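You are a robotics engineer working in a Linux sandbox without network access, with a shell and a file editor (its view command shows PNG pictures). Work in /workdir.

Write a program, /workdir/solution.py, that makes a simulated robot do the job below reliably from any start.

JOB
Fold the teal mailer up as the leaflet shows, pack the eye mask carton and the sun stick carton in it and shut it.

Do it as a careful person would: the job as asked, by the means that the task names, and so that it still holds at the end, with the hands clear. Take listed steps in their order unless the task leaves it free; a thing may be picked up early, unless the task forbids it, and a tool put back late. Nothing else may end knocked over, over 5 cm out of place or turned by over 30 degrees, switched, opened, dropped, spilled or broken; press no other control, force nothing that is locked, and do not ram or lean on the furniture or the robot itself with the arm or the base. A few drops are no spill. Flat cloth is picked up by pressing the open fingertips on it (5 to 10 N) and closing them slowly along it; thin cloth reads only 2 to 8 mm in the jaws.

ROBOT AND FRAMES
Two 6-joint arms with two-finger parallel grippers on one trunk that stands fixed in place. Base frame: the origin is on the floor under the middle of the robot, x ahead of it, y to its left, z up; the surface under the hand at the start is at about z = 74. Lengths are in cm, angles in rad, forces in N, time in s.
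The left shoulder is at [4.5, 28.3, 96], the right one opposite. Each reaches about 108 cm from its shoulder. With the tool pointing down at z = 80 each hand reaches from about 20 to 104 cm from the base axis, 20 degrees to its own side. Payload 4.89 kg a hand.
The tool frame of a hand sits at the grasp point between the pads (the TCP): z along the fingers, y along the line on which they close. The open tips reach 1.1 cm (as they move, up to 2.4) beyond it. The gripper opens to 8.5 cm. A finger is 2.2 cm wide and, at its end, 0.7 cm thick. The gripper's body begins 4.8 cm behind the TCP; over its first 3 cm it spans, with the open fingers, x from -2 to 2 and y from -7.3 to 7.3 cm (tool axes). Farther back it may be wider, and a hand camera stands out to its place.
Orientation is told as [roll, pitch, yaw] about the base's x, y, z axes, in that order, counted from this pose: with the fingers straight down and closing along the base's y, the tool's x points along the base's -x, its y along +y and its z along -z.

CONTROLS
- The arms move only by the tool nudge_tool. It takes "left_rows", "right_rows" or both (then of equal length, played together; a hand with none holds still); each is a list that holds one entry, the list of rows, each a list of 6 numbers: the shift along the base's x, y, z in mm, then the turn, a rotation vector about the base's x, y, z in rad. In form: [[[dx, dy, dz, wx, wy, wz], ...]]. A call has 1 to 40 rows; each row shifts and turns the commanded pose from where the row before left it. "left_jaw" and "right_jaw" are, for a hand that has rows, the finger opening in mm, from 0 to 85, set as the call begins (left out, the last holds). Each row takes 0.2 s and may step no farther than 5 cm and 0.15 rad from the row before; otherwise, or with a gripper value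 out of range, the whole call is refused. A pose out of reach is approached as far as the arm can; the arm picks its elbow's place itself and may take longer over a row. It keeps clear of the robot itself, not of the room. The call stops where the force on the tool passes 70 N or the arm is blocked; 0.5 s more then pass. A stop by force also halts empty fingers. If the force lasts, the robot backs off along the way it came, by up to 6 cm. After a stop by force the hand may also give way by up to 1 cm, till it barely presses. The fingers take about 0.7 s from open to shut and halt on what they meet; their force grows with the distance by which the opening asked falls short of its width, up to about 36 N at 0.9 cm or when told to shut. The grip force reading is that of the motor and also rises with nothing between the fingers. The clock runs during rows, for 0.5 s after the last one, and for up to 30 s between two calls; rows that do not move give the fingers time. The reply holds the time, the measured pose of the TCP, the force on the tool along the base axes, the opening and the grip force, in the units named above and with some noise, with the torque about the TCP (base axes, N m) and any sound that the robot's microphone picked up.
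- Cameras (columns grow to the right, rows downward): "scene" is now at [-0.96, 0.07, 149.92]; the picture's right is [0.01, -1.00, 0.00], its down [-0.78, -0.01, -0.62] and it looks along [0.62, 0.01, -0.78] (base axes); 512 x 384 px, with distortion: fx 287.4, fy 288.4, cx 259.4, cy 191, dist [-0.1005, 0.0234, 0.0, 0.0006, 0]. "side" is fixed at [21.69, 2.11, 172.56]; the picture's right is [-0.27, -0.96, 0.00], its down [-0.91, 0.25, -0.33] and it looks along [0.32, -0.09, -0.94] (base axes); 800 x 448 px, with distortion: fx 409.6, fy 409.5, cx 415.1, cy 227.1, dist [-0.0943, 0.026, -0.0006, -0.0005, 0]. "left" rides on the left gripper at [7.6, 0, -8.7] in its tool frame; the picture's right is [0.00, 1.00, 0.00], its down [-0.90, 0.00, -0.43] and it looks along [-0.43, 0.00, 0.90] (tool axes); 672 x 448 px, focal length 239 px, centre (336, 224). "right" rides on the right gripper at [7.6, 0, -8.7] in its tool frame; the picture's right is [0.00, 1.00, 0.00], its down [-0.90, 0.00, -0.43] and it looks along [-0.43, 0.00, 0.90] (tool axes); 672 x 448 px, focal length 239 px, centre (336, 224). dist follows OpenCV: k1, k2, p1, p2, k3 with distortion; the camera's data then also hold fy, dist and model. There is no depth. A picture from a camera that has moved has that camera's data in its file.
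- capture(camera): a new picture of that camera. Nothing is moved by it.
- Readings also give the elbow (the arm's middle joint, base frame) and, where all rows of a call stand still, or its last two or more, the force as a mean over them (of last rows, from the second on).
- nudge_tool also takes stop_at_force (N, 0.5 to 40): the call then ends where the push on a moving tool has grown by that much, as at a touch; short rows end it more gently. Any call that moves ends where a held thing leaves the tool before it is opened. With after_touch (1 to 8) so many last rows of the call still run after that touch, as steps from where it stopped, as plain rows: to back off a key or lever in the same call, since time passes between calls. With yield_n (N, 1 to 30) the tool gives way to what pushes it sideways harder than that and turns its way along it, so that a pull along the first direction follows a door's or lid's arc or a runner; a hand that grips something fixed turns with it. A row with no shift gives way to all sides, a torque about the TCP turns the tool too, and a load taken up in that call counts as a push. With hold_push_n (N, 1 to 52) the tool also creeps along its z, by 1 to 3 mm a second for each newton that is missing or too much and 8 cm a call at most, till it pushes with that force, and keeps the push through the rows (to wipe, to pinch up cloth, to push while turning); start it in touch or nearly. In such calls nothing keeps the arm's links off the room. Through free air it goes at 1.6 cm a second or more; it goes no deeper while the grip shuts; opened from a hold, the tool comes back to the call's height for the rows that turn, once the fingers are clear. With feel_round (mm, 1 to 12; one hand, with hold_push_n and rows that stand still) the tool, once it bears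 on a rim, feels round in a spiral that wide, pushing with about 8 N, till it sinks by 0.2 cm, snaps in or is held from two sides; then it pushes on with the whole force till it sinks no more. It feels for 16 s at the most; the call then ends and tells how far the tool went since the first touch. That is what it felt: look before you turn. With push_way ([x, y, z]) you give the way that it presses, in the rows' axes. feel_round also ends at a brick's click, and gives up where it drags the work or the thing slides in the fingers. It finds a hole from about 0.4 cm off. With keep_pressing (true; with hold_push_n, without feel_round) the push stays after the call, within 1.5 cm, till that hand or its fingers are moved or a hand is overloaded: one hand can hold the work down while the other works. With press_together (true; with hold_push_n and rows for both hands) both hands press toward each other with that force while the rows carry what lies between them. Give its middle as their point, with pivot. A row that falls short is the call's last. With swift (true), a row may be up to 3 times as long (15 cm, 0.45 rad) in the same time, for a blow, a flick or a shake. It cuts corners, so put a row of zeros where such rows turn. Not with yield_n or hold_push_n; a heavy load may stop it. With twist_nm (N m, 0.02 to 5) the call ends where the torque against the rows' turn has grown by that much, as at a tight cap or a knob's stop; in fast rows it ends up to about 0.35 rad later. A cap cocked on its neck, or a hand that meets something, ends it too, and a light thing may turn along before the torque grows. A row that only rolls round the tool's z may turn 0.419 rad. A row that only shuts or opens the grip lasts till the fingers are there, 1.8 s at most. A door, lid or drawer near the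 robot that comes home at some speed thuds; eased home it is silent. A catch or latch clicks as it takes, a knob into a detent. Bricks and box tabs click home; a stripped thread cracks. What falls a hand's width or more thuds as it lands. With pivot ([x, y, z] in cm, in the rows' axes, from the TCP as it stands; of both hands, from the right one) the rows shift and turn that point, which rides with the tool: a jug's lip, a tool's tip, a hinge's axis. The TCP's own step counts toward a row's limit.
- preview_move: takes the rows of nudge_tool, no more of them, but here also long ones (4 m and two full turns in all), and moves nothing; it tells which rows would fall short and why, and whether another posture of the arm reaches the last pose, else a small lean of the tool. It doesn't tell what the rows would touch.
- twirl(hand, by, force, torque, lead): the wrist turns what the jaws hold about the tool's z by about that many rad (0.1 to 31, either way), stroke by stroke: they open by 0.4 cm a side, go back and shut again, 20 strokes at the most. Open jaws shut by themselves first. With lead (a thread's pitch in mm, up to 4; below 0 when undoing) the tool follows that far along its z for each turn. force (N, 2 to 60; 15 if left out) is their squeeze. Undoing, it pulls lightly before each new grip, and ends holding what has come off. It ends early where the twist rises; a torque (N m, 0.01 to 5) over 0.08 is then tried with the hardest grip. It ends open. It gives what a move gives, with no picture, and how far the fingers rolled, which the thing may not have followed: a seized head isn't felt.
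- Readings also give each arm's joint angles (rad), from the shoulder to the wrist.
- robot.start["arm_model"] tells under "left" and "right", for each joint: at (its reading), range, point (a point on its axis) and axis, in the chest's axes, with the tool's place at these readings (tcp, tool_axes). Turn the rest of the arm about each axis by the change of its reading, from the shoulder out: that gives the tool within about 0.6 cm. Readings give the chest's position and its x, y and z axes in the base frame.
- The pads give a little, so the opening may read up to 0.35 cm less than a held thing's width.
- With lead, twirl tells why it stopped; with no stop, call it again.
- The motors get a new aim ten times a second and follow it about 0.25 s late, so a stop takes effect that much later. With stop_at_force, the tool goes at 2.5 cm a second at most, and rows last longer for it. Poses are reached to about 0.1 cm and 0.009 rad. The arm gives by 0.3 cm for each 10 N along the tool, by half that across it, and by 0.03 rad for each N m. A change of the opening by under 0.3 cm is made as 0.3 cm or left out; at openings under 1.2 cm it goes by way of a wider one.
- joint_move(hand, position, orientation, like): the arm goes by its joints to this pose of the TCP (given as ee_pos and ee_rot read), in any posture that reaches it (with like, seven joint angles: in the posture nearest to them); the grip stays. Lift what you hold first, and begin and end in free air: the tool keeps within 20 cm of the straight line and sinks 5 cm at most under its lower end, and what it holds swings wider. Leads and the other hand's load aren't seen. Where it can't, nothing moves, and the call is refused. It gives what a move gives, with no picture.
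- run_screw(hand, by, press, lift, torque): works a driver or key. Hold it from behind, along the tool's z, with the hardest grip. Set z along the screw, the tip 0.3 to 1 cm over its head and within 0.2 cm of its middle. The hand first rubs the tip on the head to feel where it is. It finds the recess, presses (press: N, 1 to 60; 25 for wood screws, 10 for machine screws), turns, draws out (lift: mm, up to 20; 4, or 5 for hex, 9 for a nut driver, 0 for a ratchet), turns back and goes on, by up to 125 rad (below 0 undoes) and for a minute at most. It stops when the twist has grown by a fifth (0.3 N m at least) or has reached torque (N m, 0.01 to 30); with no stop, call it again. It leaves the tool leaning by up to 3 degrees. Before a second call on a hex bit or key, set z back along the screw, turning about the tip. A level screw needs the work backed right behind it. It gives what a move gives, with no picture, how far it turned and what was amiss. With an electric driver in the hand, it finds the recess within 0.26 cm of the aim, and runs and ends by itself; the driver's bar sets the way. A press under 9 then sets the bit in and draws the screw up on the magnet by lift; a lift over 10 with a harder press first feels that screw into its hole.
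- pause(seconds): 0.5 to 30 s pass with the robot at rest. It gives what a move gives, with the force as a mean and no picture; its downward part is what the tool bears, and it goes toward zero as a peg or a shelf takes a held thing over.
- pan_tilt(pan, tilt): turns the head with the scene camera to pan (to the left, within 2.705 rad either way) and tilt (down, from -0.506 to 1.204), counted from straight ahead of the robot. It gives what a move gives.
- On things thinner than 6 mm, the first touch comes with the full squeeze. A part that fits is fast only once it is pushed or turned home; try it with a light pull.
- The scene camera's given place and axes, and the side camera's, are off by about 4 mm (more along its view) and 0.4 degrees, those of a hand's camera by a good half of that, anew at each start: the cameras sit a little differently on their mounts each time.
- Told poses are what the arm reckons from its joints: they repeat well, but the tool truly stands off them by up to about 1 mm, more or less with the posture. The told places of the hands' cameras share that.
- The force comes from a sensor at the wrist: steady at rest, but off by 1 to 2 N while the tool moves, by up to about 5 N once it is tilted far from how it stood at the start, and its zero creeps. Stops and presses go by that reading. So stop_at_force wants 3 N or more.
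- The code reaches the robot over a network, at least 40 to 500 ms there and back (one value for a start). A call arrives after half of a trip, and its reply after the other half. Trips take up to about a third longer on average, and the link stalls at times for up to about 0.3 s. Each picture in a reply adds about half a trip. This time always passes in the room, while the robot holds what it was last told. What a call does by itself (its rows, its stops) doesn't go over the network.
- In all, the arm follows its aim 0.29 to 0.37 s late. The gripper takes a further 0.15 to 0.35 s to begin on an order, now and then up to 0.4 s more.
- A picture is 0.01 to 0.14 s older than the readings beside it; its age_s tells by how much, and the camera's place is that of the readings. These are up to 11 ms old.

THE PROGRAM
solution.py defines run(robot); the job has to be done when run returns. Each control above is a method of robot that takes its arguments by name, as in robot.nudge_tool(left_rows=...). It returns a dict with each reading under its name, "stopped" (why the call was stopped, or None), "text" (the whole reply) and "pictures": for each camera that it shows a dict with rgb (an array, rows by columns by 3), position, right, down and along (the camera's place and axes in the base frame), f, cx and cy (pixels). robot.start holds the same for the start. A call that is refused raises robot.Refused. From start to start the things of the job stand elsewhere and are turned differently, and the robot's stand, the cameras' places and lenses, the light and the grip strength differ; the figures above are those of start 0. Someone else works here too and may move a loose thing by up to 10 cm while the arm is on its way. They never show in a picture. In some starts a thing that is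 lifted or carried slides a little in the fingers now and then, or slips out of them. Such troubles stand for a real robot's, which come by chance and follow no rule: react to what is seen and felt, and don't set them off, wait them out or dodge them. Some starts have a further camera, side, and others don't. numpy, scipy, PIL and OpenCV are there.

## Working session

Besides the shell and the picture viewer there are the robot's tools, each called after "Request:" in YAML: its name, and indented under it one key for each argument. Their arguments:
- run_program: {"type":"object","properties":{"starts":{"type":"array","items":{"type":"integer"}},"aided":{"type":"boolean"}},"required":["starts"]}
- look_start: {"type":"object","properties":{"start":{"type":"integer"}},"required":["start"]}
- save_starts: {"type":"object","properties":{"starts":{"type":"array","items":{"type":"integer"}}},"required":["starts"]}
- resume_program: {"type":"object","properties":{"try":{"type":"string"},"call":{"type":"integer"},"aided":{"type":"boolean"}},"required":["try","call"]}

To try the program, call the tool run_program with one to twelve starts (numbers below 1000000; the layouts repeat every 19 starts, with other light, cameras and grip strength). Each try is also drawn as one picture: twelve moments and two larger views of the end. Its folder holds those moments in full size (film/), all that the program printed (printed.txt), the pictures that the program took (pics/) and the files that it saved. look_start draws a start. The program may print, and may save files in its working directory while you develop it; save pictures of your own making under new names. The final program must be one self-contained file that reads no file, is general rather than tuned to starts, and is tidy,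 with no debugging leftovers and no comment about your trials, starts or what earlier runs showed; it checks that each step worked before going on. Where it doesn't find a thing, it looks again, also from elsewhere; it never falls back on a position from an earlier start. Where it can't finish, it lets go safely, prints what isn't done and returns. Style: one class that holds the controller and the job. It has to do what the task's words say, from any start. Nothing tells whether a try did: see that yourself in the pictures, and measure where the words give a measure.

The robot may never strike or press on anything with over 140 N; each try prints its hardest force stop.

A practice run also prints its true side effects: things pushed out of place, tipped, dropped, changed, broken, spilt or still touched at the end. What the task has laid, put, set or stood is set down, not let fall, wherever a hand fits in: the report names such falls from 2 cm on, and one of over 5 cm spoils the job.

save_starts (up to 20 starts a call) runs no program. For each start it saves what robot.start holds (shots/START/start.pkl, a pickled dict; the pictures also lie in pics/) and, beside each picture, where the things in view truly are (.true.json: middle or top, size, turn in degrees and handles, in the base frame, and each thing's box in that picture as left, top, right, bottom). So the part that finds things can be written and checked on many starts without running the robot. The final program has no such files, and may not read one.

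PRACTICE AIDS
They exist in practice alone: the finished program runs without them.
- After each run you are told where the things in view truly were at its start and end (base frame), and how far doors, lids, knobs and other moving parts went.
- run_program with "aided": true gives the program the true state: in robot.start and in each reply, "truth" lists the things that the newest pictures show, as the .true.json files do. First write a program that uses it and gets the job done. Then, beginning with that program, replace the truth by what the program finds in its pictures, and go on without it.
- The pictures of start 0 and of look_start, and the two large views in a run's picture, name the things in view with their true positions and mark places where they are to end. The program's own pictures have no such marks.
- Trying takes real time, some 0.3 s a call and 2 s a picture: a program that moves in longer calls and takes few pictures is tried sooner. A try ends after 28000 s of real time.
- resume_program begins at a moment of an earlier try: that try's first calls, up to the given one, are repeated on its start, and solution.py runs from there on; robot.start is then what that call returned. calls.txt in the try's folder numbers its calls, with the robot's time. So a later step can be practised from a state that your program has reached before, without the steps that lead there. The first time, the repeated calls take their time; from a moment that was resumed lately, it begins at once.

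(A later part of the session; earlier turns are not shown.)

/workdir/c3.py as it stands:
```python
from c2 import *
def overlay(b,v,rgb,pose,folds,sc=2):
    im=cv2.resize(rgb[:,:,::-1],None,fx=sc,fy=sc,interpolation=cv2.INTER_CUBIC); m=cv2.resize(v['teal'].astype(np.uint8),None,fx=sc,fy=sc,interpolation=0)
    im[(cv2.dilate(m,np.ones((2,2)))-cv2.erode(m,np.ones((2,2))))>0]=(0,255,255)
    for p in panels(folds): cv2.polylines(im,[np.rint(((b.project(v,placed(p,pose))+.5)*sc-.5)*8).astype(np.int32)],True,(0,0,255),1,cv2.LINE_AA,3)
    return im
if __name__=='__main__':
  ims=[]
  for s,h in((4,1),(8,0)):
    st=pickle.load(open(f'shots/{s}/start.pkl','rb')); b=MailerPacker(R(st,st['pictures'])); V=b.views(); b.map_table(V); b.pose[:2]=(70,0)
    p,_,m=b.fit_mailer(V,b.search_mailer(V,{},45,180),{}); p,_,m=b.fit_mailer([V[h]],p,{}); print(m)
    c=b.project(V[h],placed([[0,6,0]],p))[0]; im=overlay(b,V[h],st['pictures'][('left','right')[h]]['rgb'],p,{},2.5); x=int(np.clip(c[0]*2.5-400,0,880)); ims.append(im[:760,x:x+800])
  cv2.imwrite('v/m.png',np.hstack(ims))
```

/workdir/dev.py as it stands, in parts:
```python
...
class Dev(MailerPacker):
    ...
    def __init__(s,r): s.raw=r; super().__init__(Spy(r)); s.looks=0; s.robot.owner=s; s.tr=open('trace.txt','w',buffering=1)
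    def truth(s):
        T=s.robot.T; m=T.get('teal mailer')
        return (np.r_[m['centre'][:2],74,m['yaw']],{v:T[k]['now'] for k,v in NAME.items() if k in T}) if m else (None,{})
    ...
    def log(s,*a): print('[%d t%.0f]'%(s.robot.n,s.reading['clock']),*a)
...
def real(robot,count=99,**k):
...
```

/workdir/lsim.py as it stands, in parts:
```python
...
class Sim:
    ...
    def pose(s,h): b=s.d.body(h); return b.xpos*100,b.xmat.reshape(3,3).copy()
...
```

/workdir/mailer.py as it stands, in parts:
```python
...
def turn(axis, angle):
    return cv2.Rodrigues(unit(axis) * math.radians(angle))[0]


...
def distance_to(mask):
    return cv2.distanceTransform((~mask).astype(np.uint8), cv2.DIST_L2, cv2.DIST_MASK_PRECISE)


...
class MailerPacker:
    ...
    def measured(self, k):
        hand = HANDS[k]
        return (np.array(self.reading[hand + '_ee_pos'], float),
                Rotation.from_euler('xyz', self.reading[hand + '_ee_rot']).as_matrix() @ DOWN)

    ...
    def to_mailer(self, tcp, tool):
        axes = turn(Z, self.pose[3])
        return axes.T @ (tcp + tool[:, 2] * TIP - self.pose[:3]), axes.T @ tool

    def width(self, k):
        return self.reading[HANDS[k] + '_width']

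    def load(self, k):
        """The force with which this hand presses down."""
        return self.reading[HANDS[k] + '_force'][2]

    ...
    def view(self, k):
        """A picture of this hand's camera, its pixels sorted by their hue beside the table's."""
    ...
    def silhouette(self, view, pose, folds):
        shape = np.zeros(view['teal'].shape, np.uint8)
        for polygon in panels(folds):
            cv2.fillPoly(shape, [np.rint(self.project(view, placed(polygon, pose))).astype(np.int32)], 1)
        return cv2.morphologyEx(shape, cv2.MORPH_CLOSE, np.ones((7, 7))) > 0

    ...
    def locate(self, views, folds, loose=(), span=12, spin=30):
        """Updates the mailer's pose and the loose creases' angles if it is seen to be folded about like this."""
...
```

View /workdir/v/m.png

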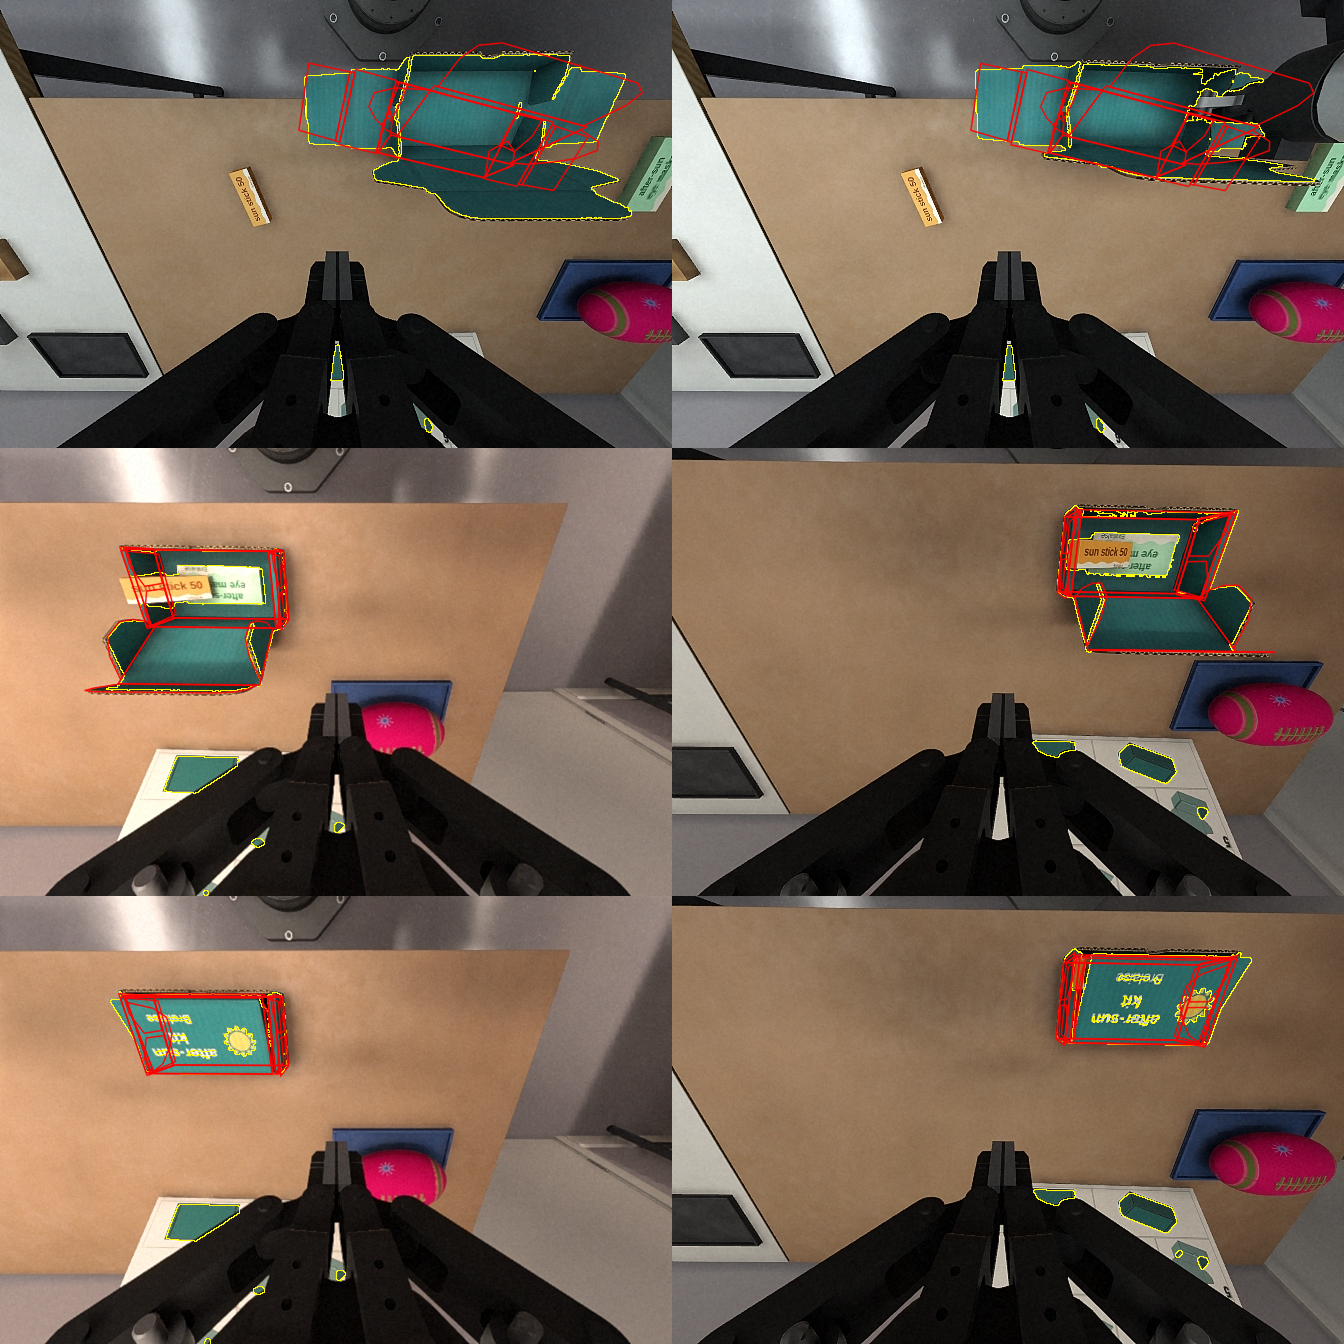

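```bash
cd /workdir && ls runs/041_start30/ runs/041_start30/film; sed -n 200,212p runs/041_start30/calls.txt | cut -c1-200; python - <<'E'
import cv2,numpy as np,pickle,glob
a=[cv2.imread('runs/041_start30/pics/%s_right.png'%n) for n in('242','244')]
cv2.imwrite('v/m.png',np.hstack(a))
for f in sorted(glob.glob('runs/041_start30/look*.pkl')):
    d=pickle.load(open(f,'rb')); t=d['T'].get('sun stick carton'); print(f,d['call'],t and {k:t[k] for k in t if k in('centre','yaw','tilt')})
E
```

```text
runs/041_start30/:
calls.txt
film
film.png
log.txt
look01.pkl
look02.pkl
look03.pkl
look04.pkl
look05.pkl
look06.pkl
look07.pkl
look08.pkl
look09.pkl
look10.pkl
look11.pkl
look12.pkl
look13.pkl
look14.pkl
pics
printed.txt
solution.py
state0.pkl
state1.pkl
state2.pkl
state3.pkl
state4.pkl
state5.pkl
state6.pkl
state7.pkl
state8.pkl
state9.pkl
trace.txt

runs/041_start30/film:
00_0s.png
01_28s.png
02_53s.png
03_75s.png
04_102s.png
05_141s.png
06_178s.png
07_226s.png
08_284s.png
09_357s.png
10_446s.png
11_556s.png
200 482.9 s capture
201 483.4 s capture
202 487.7 s nudge_tool
203 488.0 s capture
204 489.7 s nudge_tool
205 490.8 s nudge_tool
206 493.2 s nudge_tool
207 498.7 s nudge_tool
208 500.9 s nudge_tool
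209 502.7 s nudge_tool
210 505.1 s nudge_tool
211 509.0 s nudge_tool
212 509.3 s capture
runs/041_start30/look01.pkl 3 {'centre': [48.5, -44.9, 74.9], 'yaw': 70.0, 'tilt': 0}
runs/041_start30/look02.pkl 16 {'centre': [48.5, -44.9, 74.9], 'yaw': 70.0, 'tilt': 0}
runs/041_start30/look03.pkl 24 {'centre': [48.5, -44.9, 74.9], 'yaw': 70.0, 'tilt': 0}
runs/041_start30/look04.pkl 27 {'centre': [48.5, -44.9, 74.9], 'yaw': 70.0, 'tilt': 0}
runs/041_start30/look05.pkl 47 {'centre': [48.5, -44.9, 74.9], 'yaw': 70.0, 'tilt': 0}
runs/041_start30/look06.pkl 64 {'centre': [48.5, -44.9, 74.9], 'yaw': 70.0, 'tilt': 0}
runs/041_start30/look07.pkl 79 {'centre': [48.5, -44.9, 74.9], 'yaw': 70.0, 'tilt': 0}
runs/041_start30/look08.pkl 98 {'centre': [48.5, -44.9, 74.9], 'yaw': 70.0, 'tilt': 0}
runs/041_start30/look09.pkl 109 {'centre': [48.5, -44.9, 74.9], 'yaw': 70.0, 'tilt': 0}
runs/041_start30/look10.pkl 154 {'centre': [48.5, -44.9, 74.9], 'yaw': 70.0, 'tilt': 0}
runs/041_start30/look11.pkl 189 {'centre': [48.5, -44.9, 74.9], 'yaw': 70.0, 'tilt': 0}
runs/041_start30/look12.pkl 201 {'centre': [48.5, -44.9, 74.9], 'yaw': 70.0, 'tilt': 0}
runs/041_start30/look13.pkl 213 {'centre': [48.5, -5.3, 79.3], 'yaw': 90.0, 'tilt': 30}
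runs/041_start30/look14.pkl 231 {'centre': [45.6, -4.9, 79.1], 'yaw': 91.0, 'tilt': 27}
```

View /workdir/v/m.png

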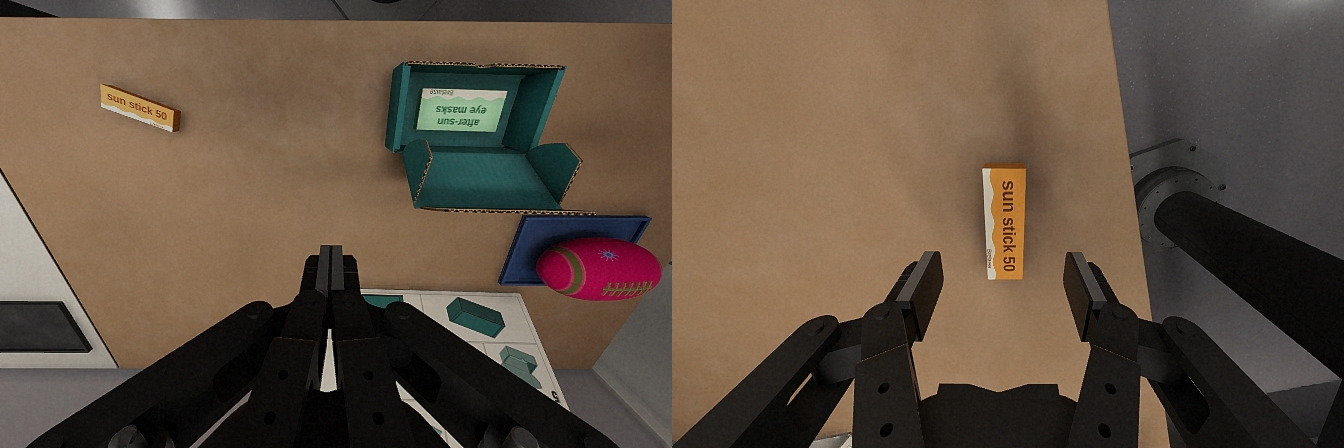

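```bash
cd /workdir && for s in 19 22 24 27 23 25 26 29 30 34 36 37; do echo "== $s" $(grep -B1 '== 4' runs/041_start$s/log.txt | head -1 | sed 's/.*err/err/'); awk '/== 4/{f=1;next} /== 5/{f=0} f' runs/041_start$s/log.txt | grep locate | cut -c1-110; grep -E " L8(07|29|30) " runs/041_start$s/trace.txt | awk '/L830/{print last; print; exit} /F=/{last=$0}' | cut -c1-110; done
cat > solution.py <<'E'
import sys; sys.path.insert(0,'/workdir')
import dev,pickle
class D(dev.Dev):
    def snap(s,name,k):
        s.view(k); t=s.robot.T[name]; s.log('snap',s.to_mailer(*s.measured(k))[0],s.width(k),dev.turn(dev.Z,-s.pose[3])@(t['centre']-s.pose[:3]),t['yaw'],t['tilt'])
        pickle.dump((s.robot.pics[-1],s.measured(k),t,s.pose),open('snap%d.pkl'%s.robot.n,'wb'))
    def carry(s,name,k,path,**pace):
        r=super().carry(name,k,path,**pace); s.snap(name,k); s.last=(name,k); return r
    def jaw(s,k,w):
        super().jaw(k,w)
        if w>3.1: s.snap('sun stick carton',k)
def run(robot):
    dev.Dev=D; dev.real(robot,count=1)
E
sed -i 's/; s.last=(name,k)//' solution.py; python - <<'E'
import re
p=open('/workdir/lsim.py').read()
i=p.index('def truth') if 'def truth' in p else p.index("'truth'")
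print(p[i-200:i+900])
E
```

```text
== 19 err 0.01 -0.08 -0.8 B=79/81 F=84/81
[133 t266] locate 1 mis 0.23 (42.8 -1.7 74.01 -102.7) err 3.34 -1.35 -10.7 B=122/90 F=97/90
[135 t269] locate 0 mis 0.39 (42.8 -1.7 74.01 -102.7) err 3.34 -1.35 -10.7 B=122/81 F=97/81
[142 t278] locate 0 mis 0.64 (39.5 -1.7 74.01 -92.0) err 3.76 -0.05 -0.0 B=122/45 F=97/82
131 t266 L829 l(-8.8 0.1 0.9)F(-0 1 10)w0.3 | box 0.2 0.1 0 t0 F=90 B=90
132 t266 L830 l(-8.8 0.1 0.9)F(1 2 5)w0.3 | box 0.2 0.0 0 t0 
== 22 err 0.05 -0.02 -0.3 B=81/81 F=84/81
[101 t215] locate 1 mis 0.01 (39.6 -0.6 73.99 -91.4) err 0.11 -0.17 -0.4 B=87/87 F=91/88
[146 t300] locate 1 mis 0.00 (48.2 -0.1 73.99 -90.3) err 0.22 -0.12 -0.3 B=89/89 F=91/89
98 t213 L829 l(-8.9 0.2 1.3)F(-0 -3 21)w0.3 | box 0.1 0.1 1 t0 F=86 B=85
100 t215 L830 l(-9.0 0.2 1.2)F(2 1 6)w0.3 | box 0.1 0.0 1 t0 F=88 B=87
== 24 err -0.01 -0.14 -0.2 B=81/80 F=85/81
[110 t238] locate 1 mis 0.00 (54.6 -0.6 73.95 -91.1) err 0.01 -0.28 -0.1 B=87/86 F=90/88
[155 t326] locate 1 mis 0.00 (62.2 -0.0 73.95 -89.2) err 0.09 -0.15 -0.2 B=90/89 F=92/89
108 t237 L829 l(-8.9 0.2 1.2)F(-0 -4 15)w0.3 | box 0.2 0.1 1 t0 F=88 B=86
109 t238 L830 l(-8.9 0.2 1.2)F(-1 -1 2)w0.3 | box 0.2 0.1 1 t0 
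== 27 err -0.07 0.09 -0.3 B=81/80 F=84/82
[131 t291] locate 1 mis 0.00 (44.4 -0.3 74.02 -92.4) err -0.00 -0.28 -0.4 B=88/87 F=90/88
[176 t387] locate 1 mis 0.00 (53.0 0.1 74.02 -89.4) err 0.17 -0.11 0.6 B=91/89 F=91/89
129 t290 L829 l(-8.7 0.1 1.1)F(-0 -1 8)w0.3 | box 0.2 0.0 -0 t0 F=88 B=86
130 t291 L830 l(-8.8 0.1 1.1)F(0 2 5)w0.3 | box 0.2 0.0 -0 t0 
== 23 err 0.02 0.05 -0.0 B=81/81 F=85/82
[101 t237] locate 1 mis 0.00 (49.6 -0.0 74.00 -91.4) err 0.03 -0.14 -0.4 B=89/88 F=93/90
[146 t332] locate 1 mis 0.00 (58.0 0.0 74.00 -90.5) err 0.16 0.04 -0.5 B=90/89 F=92/90
99 t236 L829 l(-8.8 0.3 1.2)F(-1 -0 17)w0.3 | box 0.3 0.1 1 t0 F=89 B=87
100 t237 L830 l(-8.9 0.2 1.1)F(-0 1 2)w0.3 | box 0.2 0.1 1 t0 
== 25 err 0.02 -0.15 -0.4 B=82/81 F=85/81
[111 t254] locate 1 mis 0.01 (49.5 -0.5 73.97 -92.0) err 0.01 -0.33 -0.0 B=87/86 F=90/87
[156 t347] locate 1 mis 0.01 (58.2 -0.2 73.97 -90.1) err 0.29 -0.22 -0.1 B=91/89 F=91/89
109 t252 L829 l(-8.8 0.1 1.3)F(-0 -3 9)w0.3 | box 0.2 0.1 0 t0 F=87 B=86
110 t254 L830 l(-8.9 0.1 1.3)F(-1 -2 2)w0.3 | box 0.1 0.1 0 t0 
== 26 err -0.03 0.01 -0.2 B=80/81 F=85/82
[100 t227] locate 1 mis 0.02 (49.5 -0.4 73.93 -92.0) err -0.02 -0.05 -0.0 B=86/86 F=92/88
[145 t320] locate 1 mis 0.01 (58.0 0.0 73.93 -89.7) err 0.13 0.00 0.3 B=89/89 F=91/89
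98 t226 L829 l(-8.8 0.1 1.2)F(0 -1 11)w0.3 | box 0.2 0.1 -0 t0 F=88 B=86 LFe=90
99 t227 L830 l(-8.9 0.0 1.2)F(0 -1 3)w0.3 | box 0.1 -0.0 -0 t0 
== 29 err 0.03 0.01 0.1 B=80/80 F=84/81
[110 t230] locate 1 mis 0.00 (44.3 -0.3 74.00 -92.3) err -0.02 -0.23 -0.3 B=87/87 F=91/88
[155 t316] locate 1 mis 0.00 (53.1 0.0 74.00 -90.1) err 0.20 -0.07 -0.1 B=90/89 F=91/89
108 t229 L829 l(-8.9 0.1 1.1)F(1 -3 14)w0.3 | box 0.2 -0.0 -0 t0 F=88 B=86
109 t230 L830 l(-9.0 0.0 1.1)F(1 -1 3)w0.3 | box 0.1 -0.1 -0 t0 
== 30 err -0.00 -0.21 0.3 B=82/81 F=84/81
[109 t255] locate 1 mis 0.00 (39.5 -2.5 73.98 -91.8) err 0.08 -0.30 0.2 B=88/86 F=90/88
[154 t353] locate 1 mis 0.00 (48.4 -0.2 73.98 -89.8) err 0.18 -0.22 0.2 B=91/89 F=91/89
107 t254 L829 l(-9.0 0.1 1.1)F(0 -2 11)w0.3 | box -0.0 -0.0 0 t0 F=87 B=86
108 t255 L830 l(-9.0 0.1 1.1)F(-0 -1 6)w0.3 | box -0.0 -0.0 0 t0 
== 34 err 0.07 -0.06 0.4 B=82/81 F=84/81
[100 t225] locate 1 mis 0.00 (54.6 -2.1 73.98 -91.9) err 0.13 -0.18 0.1 B=88/87 F=90/88
[145 t313] locate 1 mis 0.00 (62.0 -0.1 73.98 -89.9) err 0.09 -0.12 0.1 B=90/89 F=92/89
97 t223 L829 l(-8.8 0.1 1.2)F(-0 -3 11)w0.3 | box 0.2 -0.0 -0 t0 F=86 B=85
99 t225 L830 l(-8.8 0.1 1.1)F(-1 2 4)w0.3 | box 0.2 -0.0 -0 t0 
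== 36 err 0.08 0.12 0.5 B=81/80 F=84/81
[111 t225] locate 1 mis 0.00 (54.7 -0.2 74.00 -90.2) err 0.02 0.03 -0.2 B=87/86 F=90/87
[157 t311] locate 1 mis 0.00 (62.2 0.1 74.00 -89.7) err 0.33 0.12 0.3 B=91/89 F=91/89
109 t224 L829 l(-9.0 0.2 1.2)F(-1 -0 13)w0.3 | box 0.1 0.2 2 t0 F=87 B=86 LFe=88
110 t225 L830 l(-9.0 0.2 1.2)F(-1 1 4)w0.3 | box 0.1 0.2 2 t0 
== 37 err 0.07 -0.06 -0.1 B=79/80 F=85/81
[110 t239] locate 1 mis 0.02 (49.5 -0.5 73.99 -91.5) err 0.05 -0.10 -0.5 B=87/87 F=93/89
[155 t330] locate 1 mis 0.01 (58.0 -0.2 73.99 -89.5) err 0.20 -0.07 0.5 B=89/89 F=91/89
108 t238 L829 l(-8.9 0.1 1.1)F(0 -2 12)w0.3 | box 0.2 0.0 1 t0 F=88 B=86
109 t239 L830 l(-8.9 0.1 1.0)F(1 1 4)w0.3 | box 0.2 0.0 1 t0 
era:dict(rgb=im,position=eye+R@s.camerr[camera],right=A[0],down=A[1],along=A[2],f=239,cx=336,cy=224)},text='',stopped=None)
    def angles(s): return dict(zip(s.names,np.degrees(s.d.qpos[s.qa])))
    def truth(s):
        from lib1 import SHORT
        out=[]; A=s.angles()
        for n,b in(('teal mailer','base'),('eye mask carton',)*2,('sun stick carton',)*2):
            R=s.d.body(b).xmat.reshape(3,3); out.append(dict(name=n,centre=list((s.d.body(b).xpos*100).round(2)),yaw=round(math.degrees(math.atan2(R[1,0],R[0,0])),1),tilt=round(math.degrees(math.acos(min(1,R[2,2]))))))
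        return out+[dict(name=k,now=A[v]) for k,v in SHORT.items()]
    def reply(s,stop=None):
        r=dict(clock=s.d.time,stopped=stop,text=s.heard,truth=s.truth(),pictures={}); s.heard=''
        for h in s.arm:
            p,R=s.pose(h); r[h+'_ee_pos']=list(p); r[h+'_ee_rot']=list(Rot.from_matrix(R@R0.T).as_euler('xyz')); r[h+'_force']=list(s.force[h])
            r[h+'_width']=round(max(0,2*(5.75*math.sin(math.atan2(3.7,4.4)-s.d.joint(h+'a1').qpos[0])+.55)),2); r[h+'_grip_force']=abs(s.d.actuator(h).forc
```

Request:
resume_program:
  try: "041_start30"
  call: 201
  aided: true

```text
start 30: the program ran to its end; ended at 512 s after 15 calls; force stops 0; side effects: none; picture: runs/042_start30/film.png
truly, at the start (base frame, cm): teal mailer middle [56.4, -11.7, 74.1], turned -60.0 degrees; eye mask carton middle [51.0, 23.1, 74.9], turned -39.0 degrees; teal mailer inside top [56.7, -11.5, 74.3], turned -60.0 degrees; sun stick carton middle [48.5, -44.9, 74.9], turned 70.0 degrees; pink rugby ball middle [72.5, 27.0, 79.6], turned 93.0 degrees; teal mailer right front ear middle [55.2, -25.2, 74.1], turned to -0.0 degrees (shut 90.0, open 0.0); teal mailer left lid wing middle [64.7, 5.0, 74.1], turned to 0.0 degrees (shut 90.0, open 0.0); teal mailer right wall top middle [64.1, -25.2, 74.1], turned to -0.0 degrees (shut 90.0, open 0.0); teal mailer right outer wall middle [62.5, -22.4, 74.1], turned to -0.0 degrees (shut 90.0, open 0.0); teal mailer right inner wall middle [65.7, -28.0, 74.1], turned to -0.0 degrees (shut 90.0, open 0.0); teal mailer left back ear middle [57.6, 1.8, 74.1], turned to 0.0 degrees (shut 90.0, open 0.0); teal mailer front wall middle [49.6, -15.6, 74.1], turned to 0.0 degrees (shut 90.0, open 0.0);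 teal mailer left inner wall middle [47.1, 4.6, 74.1], turned to -0.0 degrees (shut 90.0, open 0.0); teal mailer left wall top middle [48.7, 1.8, 74.1], turned to -0.0 degrees (shut 90.0, open 0.0); teal mailer tuck flap middle [76.2, -0.3, 74.1], turned to -0.0 degrees (shut 90.0, open 0.0); teal mailer lid middle [69.9, -4.0, 74.1], turned to -0.0 degrees (shut 90.0, open 0.0)
truly, at the end (base frame, cm): teal mailer middle [48.6, -0.1, 74.1], turned -91.0 degrees; eye mask carton middle [48.4, 0.1, 75.2], turned -91.0 degrees; teal mailer inside top [49.0, -0.1, 74.3], turned -91.0 degrees; sun stick carton middle [48.5, -5.4, 79.3], turned 90.0 degrees; teal mailer left lid wing middle [54.1, 7.7, 85.2], turned to 97.8 degrees (shut 90.0, open 0.0); teal mailer right lid wing middle [53.9, -8.2, 85.2], turned to 96.7 degrees (shut 90.0, open 0.0); teal mailer tuck flap middle [57.3, -0.3, 90.8], turned to 48.3 degrees (shut 90.0, open 0.0); teal mailer left wall top middle [48.7, 8.9, 80.1], turned to 86.6 degrees (shut 90.0, open 0.0); teal mailer lid middle [55.9, -0.2, 84.2], turned to -28.1 degrees (shut 90.0, open 0.0); teal mailer right wall top middle [48.4, -9.2, 80.1], turned to 84.3 degrees (shut 90.0, open 0.0); teal mailer left outer wall middle [48.7, 9.2, 77.1], turned to 89.5 degrees (shut 90.0, open 0.0); teal mailer left back ear middle [51.5, 8.8, 77.0], turned to 89.4 degrees (shut 90.0, open 0.0); teal mailer left inner wall middle [48.7, 8.5, 77.2], turned to 92.7 degrees (shut 90.0, open 0.0); teal mailer right back ear middle [51.3, -9.2, 77.0], turned to 89.4 degrees (shut 90.0, open 0.0); teal mailer left front ear middle [45.9, 8.9, 77.0], turned to 89.4 degrees (shut 90.0, open 0.0); teal mailer right outer wall middle [48.4, -9.5, 77.1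], turned to 89.5 degrees (shut 90.0, open 0.0)
truly, parts that move: teal mailer right front ear turns from 90 (shut) to 0 (open) degrees: -0 at the start, -7.4 to 145.8 on the way, 89.4 at the end; teal mailer left lid wing turns from 90 (shut) to 0 (open) degrees: 0 at the start, 0 to 165.1 on the way, 97.8 at the end; teal mailer right wall top turns from 90 (shut) to 0 (open) degrees: -0 at the start, -0 to 98.8 on the way, 84.3 at the end; teal mailer right outer wall turns from 90 (shut) to 0 (open) degrees: -0 at the start, -0 to 90.4 on the way, 89.5 at the end; teal mailer right inner wall turns from 90 (shut) to 0 (open) degrees: -0 at the start, -0 to 110.1 on the way, 95 at the end; teal mailer left back ear turns from 90 (shut) to 0 (open) degrees: 0 at the start, -7.4 to 149.4 on the way, 89.4 at the end; teal mailer front wall turns from 90 (shut) to 0 (open) degrees: 0 at the start, 0 to 138.4 on the way, 89.2 at the end; teal mailer left inner wall turns from 90 (shut) to 0 (open) degrees: -0 at the start, -0.2 to 108.8 on the way, 92.7 at the end
resumed 0.4455386266025371 {'state': '/workdir/runs/041_start30/state7.pkl', 'first': 8, 'last': 9}
The mailer is folded, packed and shut.
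```

```bash
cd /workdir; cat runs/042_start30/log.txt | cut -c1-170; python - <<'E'
import cv2,numpy as np,pickle,glob
a=[pickle.load(open(f,'rb'))[0][1]['rgb'][:,:,::-1] for f in sorted(glob.glob('runs/042_start30/snap*.pkl'))]
while len(a)%2: a.append(0*a[0])
cv2.imwrite('v/m.png',np.vstack([np.hstack(a[i:i+2]) for i in range(0,len(a),2)]))
E
```

```text
[5 t493] picked sun stick carton 1 [ 48.97 -44.95  69.5 ] w 3.01
[7 t499] snap [ 0.11 -0.26  8.19] 3.01 [ 5.58 -0.13  8.12] 91.0 0
[9 t502] snap [ 0.1  -0.22  3.18] 2.96 [ 5.18 -0.13  5.42] 90.0 30
[11 t504] snap [ 0.1  -0.23  3.17] 3.33 [ 5.18 -0.23  5.32] 90.0 31
[15 t511] locate 1 mis 0.09 (48.9 -0.4 73.98 -90.7) err 0.25 -0.27 0.3 lid=-30/-28
[15 t511] packed sun stick carton True [48.5 -5.4 79.3]
[15 t511] == 8 pack the sun stick carton Fmax 1 1
The mailer is folded, packed and shut.
```

View /workdir/v/m.png

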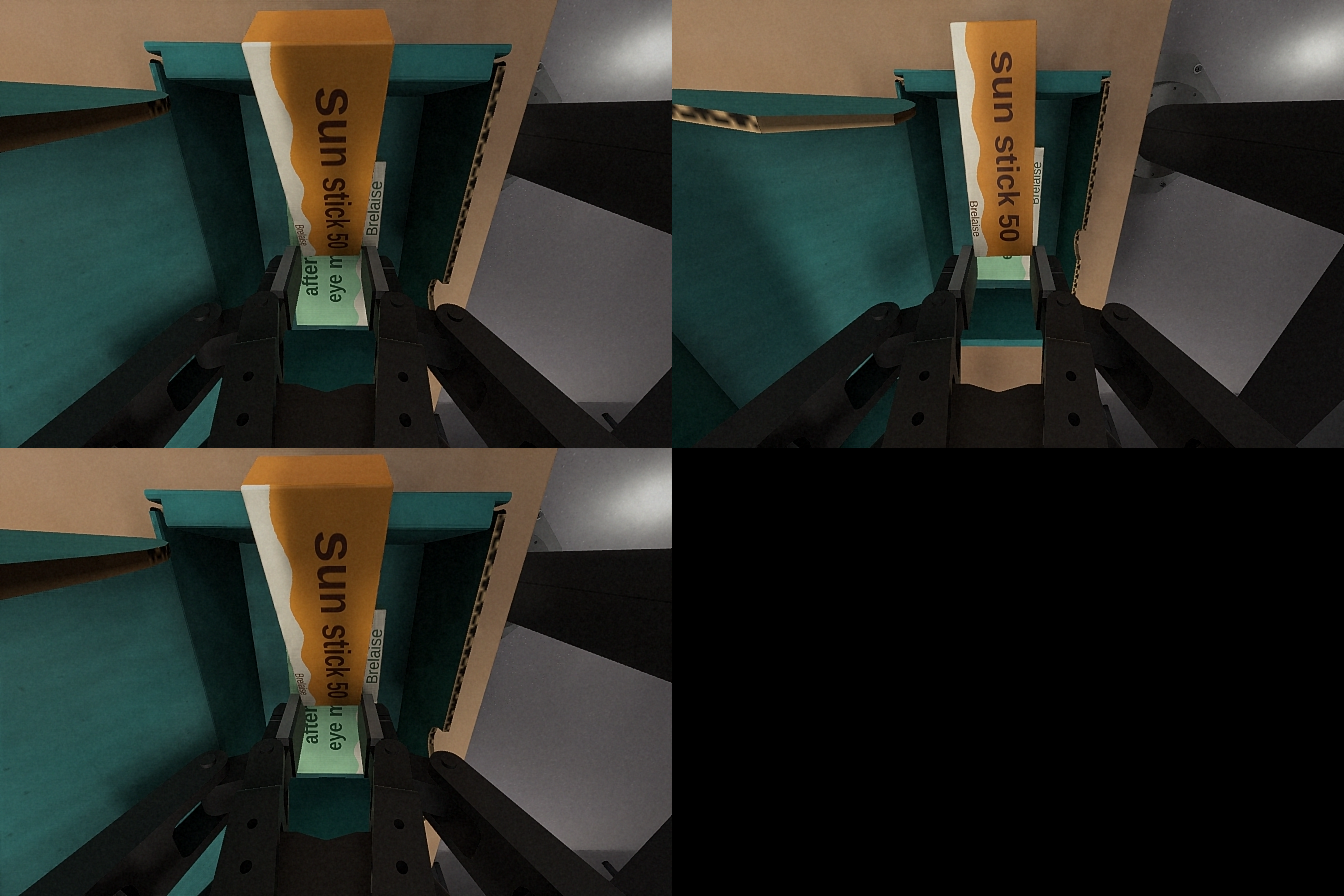

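```bash
cd /workdir && for s in 22 24 27 23 25 26 29 34 36 37; do echo == $s; grep -E " L10(16|19|23|24) " runs/041_start$s/trace.txt | sed 's/l([^ ]* [^ ]* [^ ]*)F([^)]*)w0.0//' | cut -c1-125; done; cat > c16.py <<'E'
from c15 import *
def un(b,views,crease,a):
    seen = np.concatenate([view['teal'][b.silhouette(view, b.pose, {**b.folds, crease: a})& (distance_to(b.silhouette(view, b.pose, b.folds)) > 3)] for view in views])
    return '%d: %d/%d'%(a,seen.sum(),len(seen))
for fn in [sorted(glob.glob(r+'/look*.pkl'))[-1] for r in sorted(glob.glob('runs/041_start*')+glob.glob('runs/038_start*')) if os.path.exists(r+'/state8.pkl')]:
    d,b,V=load(fn); A=d['truth'][1]; f={**d['asked'],'lid':91,'tuck':88}; ok=b.locate(V,f,[])
    print(fn,ok,'true lid %.0f'%A['lid'],(b.pose-d['truth'][0])[[0,1,3]].round(2),*[un(b,V,'lid',a) for a in(82,78,74,70) if ok])
E
python c16.py
```

```text
== 22
211 t463 L1016  r(-1.0 -2.4 8.3)F(-1 -1 4)w4.2 | box -0.1 -0.1 0 t0 lid=71 tuck=103
213 t468 L1019 r(-1.0 -2.5 6.3)F(-0 1 5)w4.3 | box -0.2 -0.3 0 t0 lid=92 tuck=88
217 t476 L1023 r(0.0 -3.1 5.8)F(1 -1 5)w0.0 | box -0.2 -0.4 0 t0 
218 t481 L1024 r(0.0 -3.1 5.8)F(1 -1 5)w0.0 | box -0.2 -0.4 0 t0 
== 24
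220 t494 L1016  r(-1.0 -2.2 8.9)F(3 -2 17)w4.4 | box -0.1 -0.4 -2 t0 lid=63 tuck=105 Lw=101 Rt=82
222 t497 L1019  r(-1.0 -2.5 7.0)F(1 -1 2)w4.1 | box -0.1 -0.3 -1 t0 lid=87 tuck=92 STOP
223 t498 L1019  r(-1.0 -2.4 6.3)F(1 2 6)w4.2 | box -0.1 -0.4 -1 t0 lid=92 tuck=88
227 t507 L1023  r(0.0 -3.0 5.8)F(0 -1 5)w0.0 | box -0.1 -0.4 -1 t0 
228 t512 L1024  r(0.0 -3.0 5.8)F(0 -1 5)w0.0 | box -0.1 -0.4 -1 t0 
== 27
245 t566 L1016  r(-0.9 -2.2 8.7)F(1 4 13)w4.4 | box -0.1 -0.2 -0 t0 lid=65 tuck=105 Lw=131
248 t572 L1019 r(-1.0 -2.5 6.2)F(0 2 7)w4.4 | box -0.1 -0.5 -0 t0 lid=92 tuck=88
252 t581 L1023 r(0.0 -3.0 5.8)F(2 -1 6)w0.0 | box -0.1 -0.7 -0 t0 
253 t586 L1024 r(0.0 -3.0 5.8)F(1 -1 7)w0.0 | box -0.1 -0.6 -0 t0 
== 23
211 t507 L1016  r(-1.0 -2.2 8.7)F(1 5 13)w4.3 | box -0.1 -0.1 0 t0 lid=66 tuck=105 Lw=119
213 t510 L1019 r(-1.0 -2.5 6.2)F(-0 3 12)w4.3 | box -0.1 -0.5 0 t0 lid=92 tuck=88
217 t520 L1023 r(0.0 -3.0 5.8)F(2 -1 7)w0.0 | box 0.0 -0.6 0 t0 
218 t525 L1024 r(0.0 -3.0 5.8)F(1 -1 7)w0.0 | box 0.0 -0.6 0 t0 
== 25
221 t519 L1016  r(-1.0 -2.2 8.7)F(1 3 14)w4.4 | box -0.2 -0.2 0 t0 lid=65 tuck=105 Lw=117
224 t524 L1019  r(-1.0 -2.5 6.3)F(1 4 9)w4.3 | box -0.2 -0.5 0 t0 lid=92 tuck=88
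228 t532 L1023 r(-0.0 -3.0 5.8)F(1 -2 5)w0.0 | box -0.1 -0.7 0 t0 
229 t537 L1024 r(-0.0 -3.0 5.8)F(0 -2 5)w0.0 | box -0.1 -0.7 0 t0 
== 26
210 t492 L1016  r(-1.1 -2.4 8.4)F(1 1 7)w4.2 | box 0.1 -0.0 -1 t0 lid=71 tuck=103 Lw=99
212 t495 L1019 r(-1.1 -2.5 6.2)F(1 2 10)w4.3 | box -0.0 -0.4 0 t0 lid=92 tuck=88
216 t505 L1023 r(-0.1 -3.0 5.9)F(0 -3 7)w0.0 | box -0.0 -0.5 0 t0 
217 t510 L1024 r(-0.1 -3.0 5.9)F(0 -3 8)w0.0 | box -0.0 -0.5 0 t0 
== 29
220 t474 L1016  r(-1.0 -2.3 8.5)F(-0 3 7)w4.2 | box -0.1 -0.1 0 t0 lid=68 tuck=104 Lw=107
222 t478 L1019 r(-1.1 -2.5 6.3)F(-1 4 9)w4.2 | box -0.1 -0.2 0 t0 lid=92 tuck=88
226 t486 L1023 r(-0.1 -3.1 5.7)F(0 -0 5)w0.0 | box -0.1 -0.4 0 t0 
227 t491 L1024 r(-0.1 -3.1 5.7)F(0 -0 5)w0.0 | box -0.1 -0.4 0 t0 
== 34
219 t493 L1016  r(-0.9 -1.9 9.1)F(1 7 20)w4.5 | box -0.1 -0.3 -0 t0 lid=57 tuck=120
221 t497 L1019 r(-1.0 -2.7 6.1)F(-0 -1 3)w4.5 | box -0.2 0.5 -0 t0 lid=82 tuck=97
226 t507 L1023 r(-0.0 -3.0 5.8)F(-0 -1 3)w0.0 | box -0.2 0.5 -0 t0 lid=92 tuck=88
227 t511 L1024 r(-0.0 -3.0 5.8)F(-0 -1 4)w0.0 | box -0.2 0.5 -0 t0 
== 36
222 t475 L1016  r(-1.0 -2.4 8.4)F(-1 2 3)w4.3 | box -0.0 -0.0 1 t0 lid=70 tuck=103
224 t479 L1019 r(-1.0 -2.4 6.4)F(-0 2 6)w4.3 | box -0.0 -0.0 1 t0 lid=92 tuck=88
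228 t487 L1023 r(-0.0 -2.9 5.8)F(-0 -1 4)w0.0 | box -0.0 -0.1 1 t0 
229 t492 L1024 r(-0.0 -2.9 5.8)F(-0 -1 5)w0.0 | box -0.0 -0.1 1 t0 
== 37
220 t499 L1016  r(-1.0 -2.2 8.7)F(3 4 13)w4.3 | box -0.1 -0.1 0 t0 lid=66 tuck=105 Lw=127
223 t504 L1019 r(-1.0 -2.5 6.1)F(-1 4 10)w4.3 | box -0.2 -0.6 0 t0 lid=92 tuck=88
227 t513 L1023 r(0.0 -3.0 5.8)F(0 -1 7)w0.0 | box -0.1 -0.8 0 t0 
228 t517 L1024 r(0.0 -3.0 5.8)F(-0 -1 7)w0.0 | box -0.1 -0.8 0 t0 
runs/038_start21/look17.pkl True true lid 92 [ 0.01 -0.02  0.48] 82: 0/76 78: 0/577 74: 0/1374 70: 0/2218
runs/038_start24/look15.pkl False true lid 53 [-1.36  0.16 -0.37]
runs/038_start27/look21.pkl False true lid 53 [-1.08  0.35 -0.37]
runs/038_start28/look14.pkl True true lid 92 [-0.   -0.03  0.04] 82: 0/141 78: 0/568 74: 0/1407 70: 0/2209
runs/038_start31/look18.pkl False true lid 53 [-1.37  0.31  0.18]
runs/038_start32/look17.pkl True true lid 92 [ 0.11 -0.1  -0.23] 82: 0/120 78: 0/569 74: 0/1433 70: 0/2322
runs/038_start35/look14.pkl True true lid 92 [ 0.03 -0.18  0.24] 82: 0/89 78: 0/683 74: 0/1447 70: 0/2332
runs/041_start22/look14.pkl True true lid 92 [-0.01 -0.1   0.17] 82: 0/0 78: 0/350 74: 0/1130 70: 0/2110
runs/041_start23/look14.pkl True true lid 92 [0.01 0.04 0.3 ] 82: 0/124 78: 0/596 74: 0/1420 70: 0/2354
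runs/041_start24/look14.pkl True true lid 92 [ 0.05 -0.13 -0.24] 82: 0/71 78: 0/438 74: 0/1223 70: 0/2178
runs/041_start25/look14.pkl True true lid 92 [ 0.13 -0.16 -0.09] 82: 0/47 78: 0/384 74: 0/1135 70: 0/2050
runs/041_start26/look14.pkl True true lid 92 [-0.01  0.02 -0.44] 82: 0/23 78: 0/272 74: 0/1146 70: 0/2004
runs/041_start27/look18.pkl True true lid 92 [ 0.04 -0.2   0.22] 82: 0/21 78: 2/378 74: 9/1192 70: 15/2067
runs/041_start29/look14.pkl True true lid 92 [ 0.12 -0.03 -0.05] 82: 0/96 78: 0/325 74: 0/1086 70: 0/1905
runs/041_start30/look14.pkl True true lid 72 [ 0.52 -0.19 -0.7 ] 82: 0/112 78: 0/390 74: 111/1157 70: 340/2034
runs/041_start34/look14.pkl True true lid 92 [ 0.13 -0.16  0.15] 82: 0/131 78: 0/558 74: 0/1344 70: 0/2062
runs/041_start36/look14.pkl True true lid 92 [ 0.18  0.17 -0.35] 82: 0/85 78: 0/492 74: 0/1296 70: 0/2139
runs/041_start37/look14.pkl True true lid 92 [ 0.09 -0.13  0.14] 82: 0/47 78: 0/366 74: 0/1227 70: 0/2147
```

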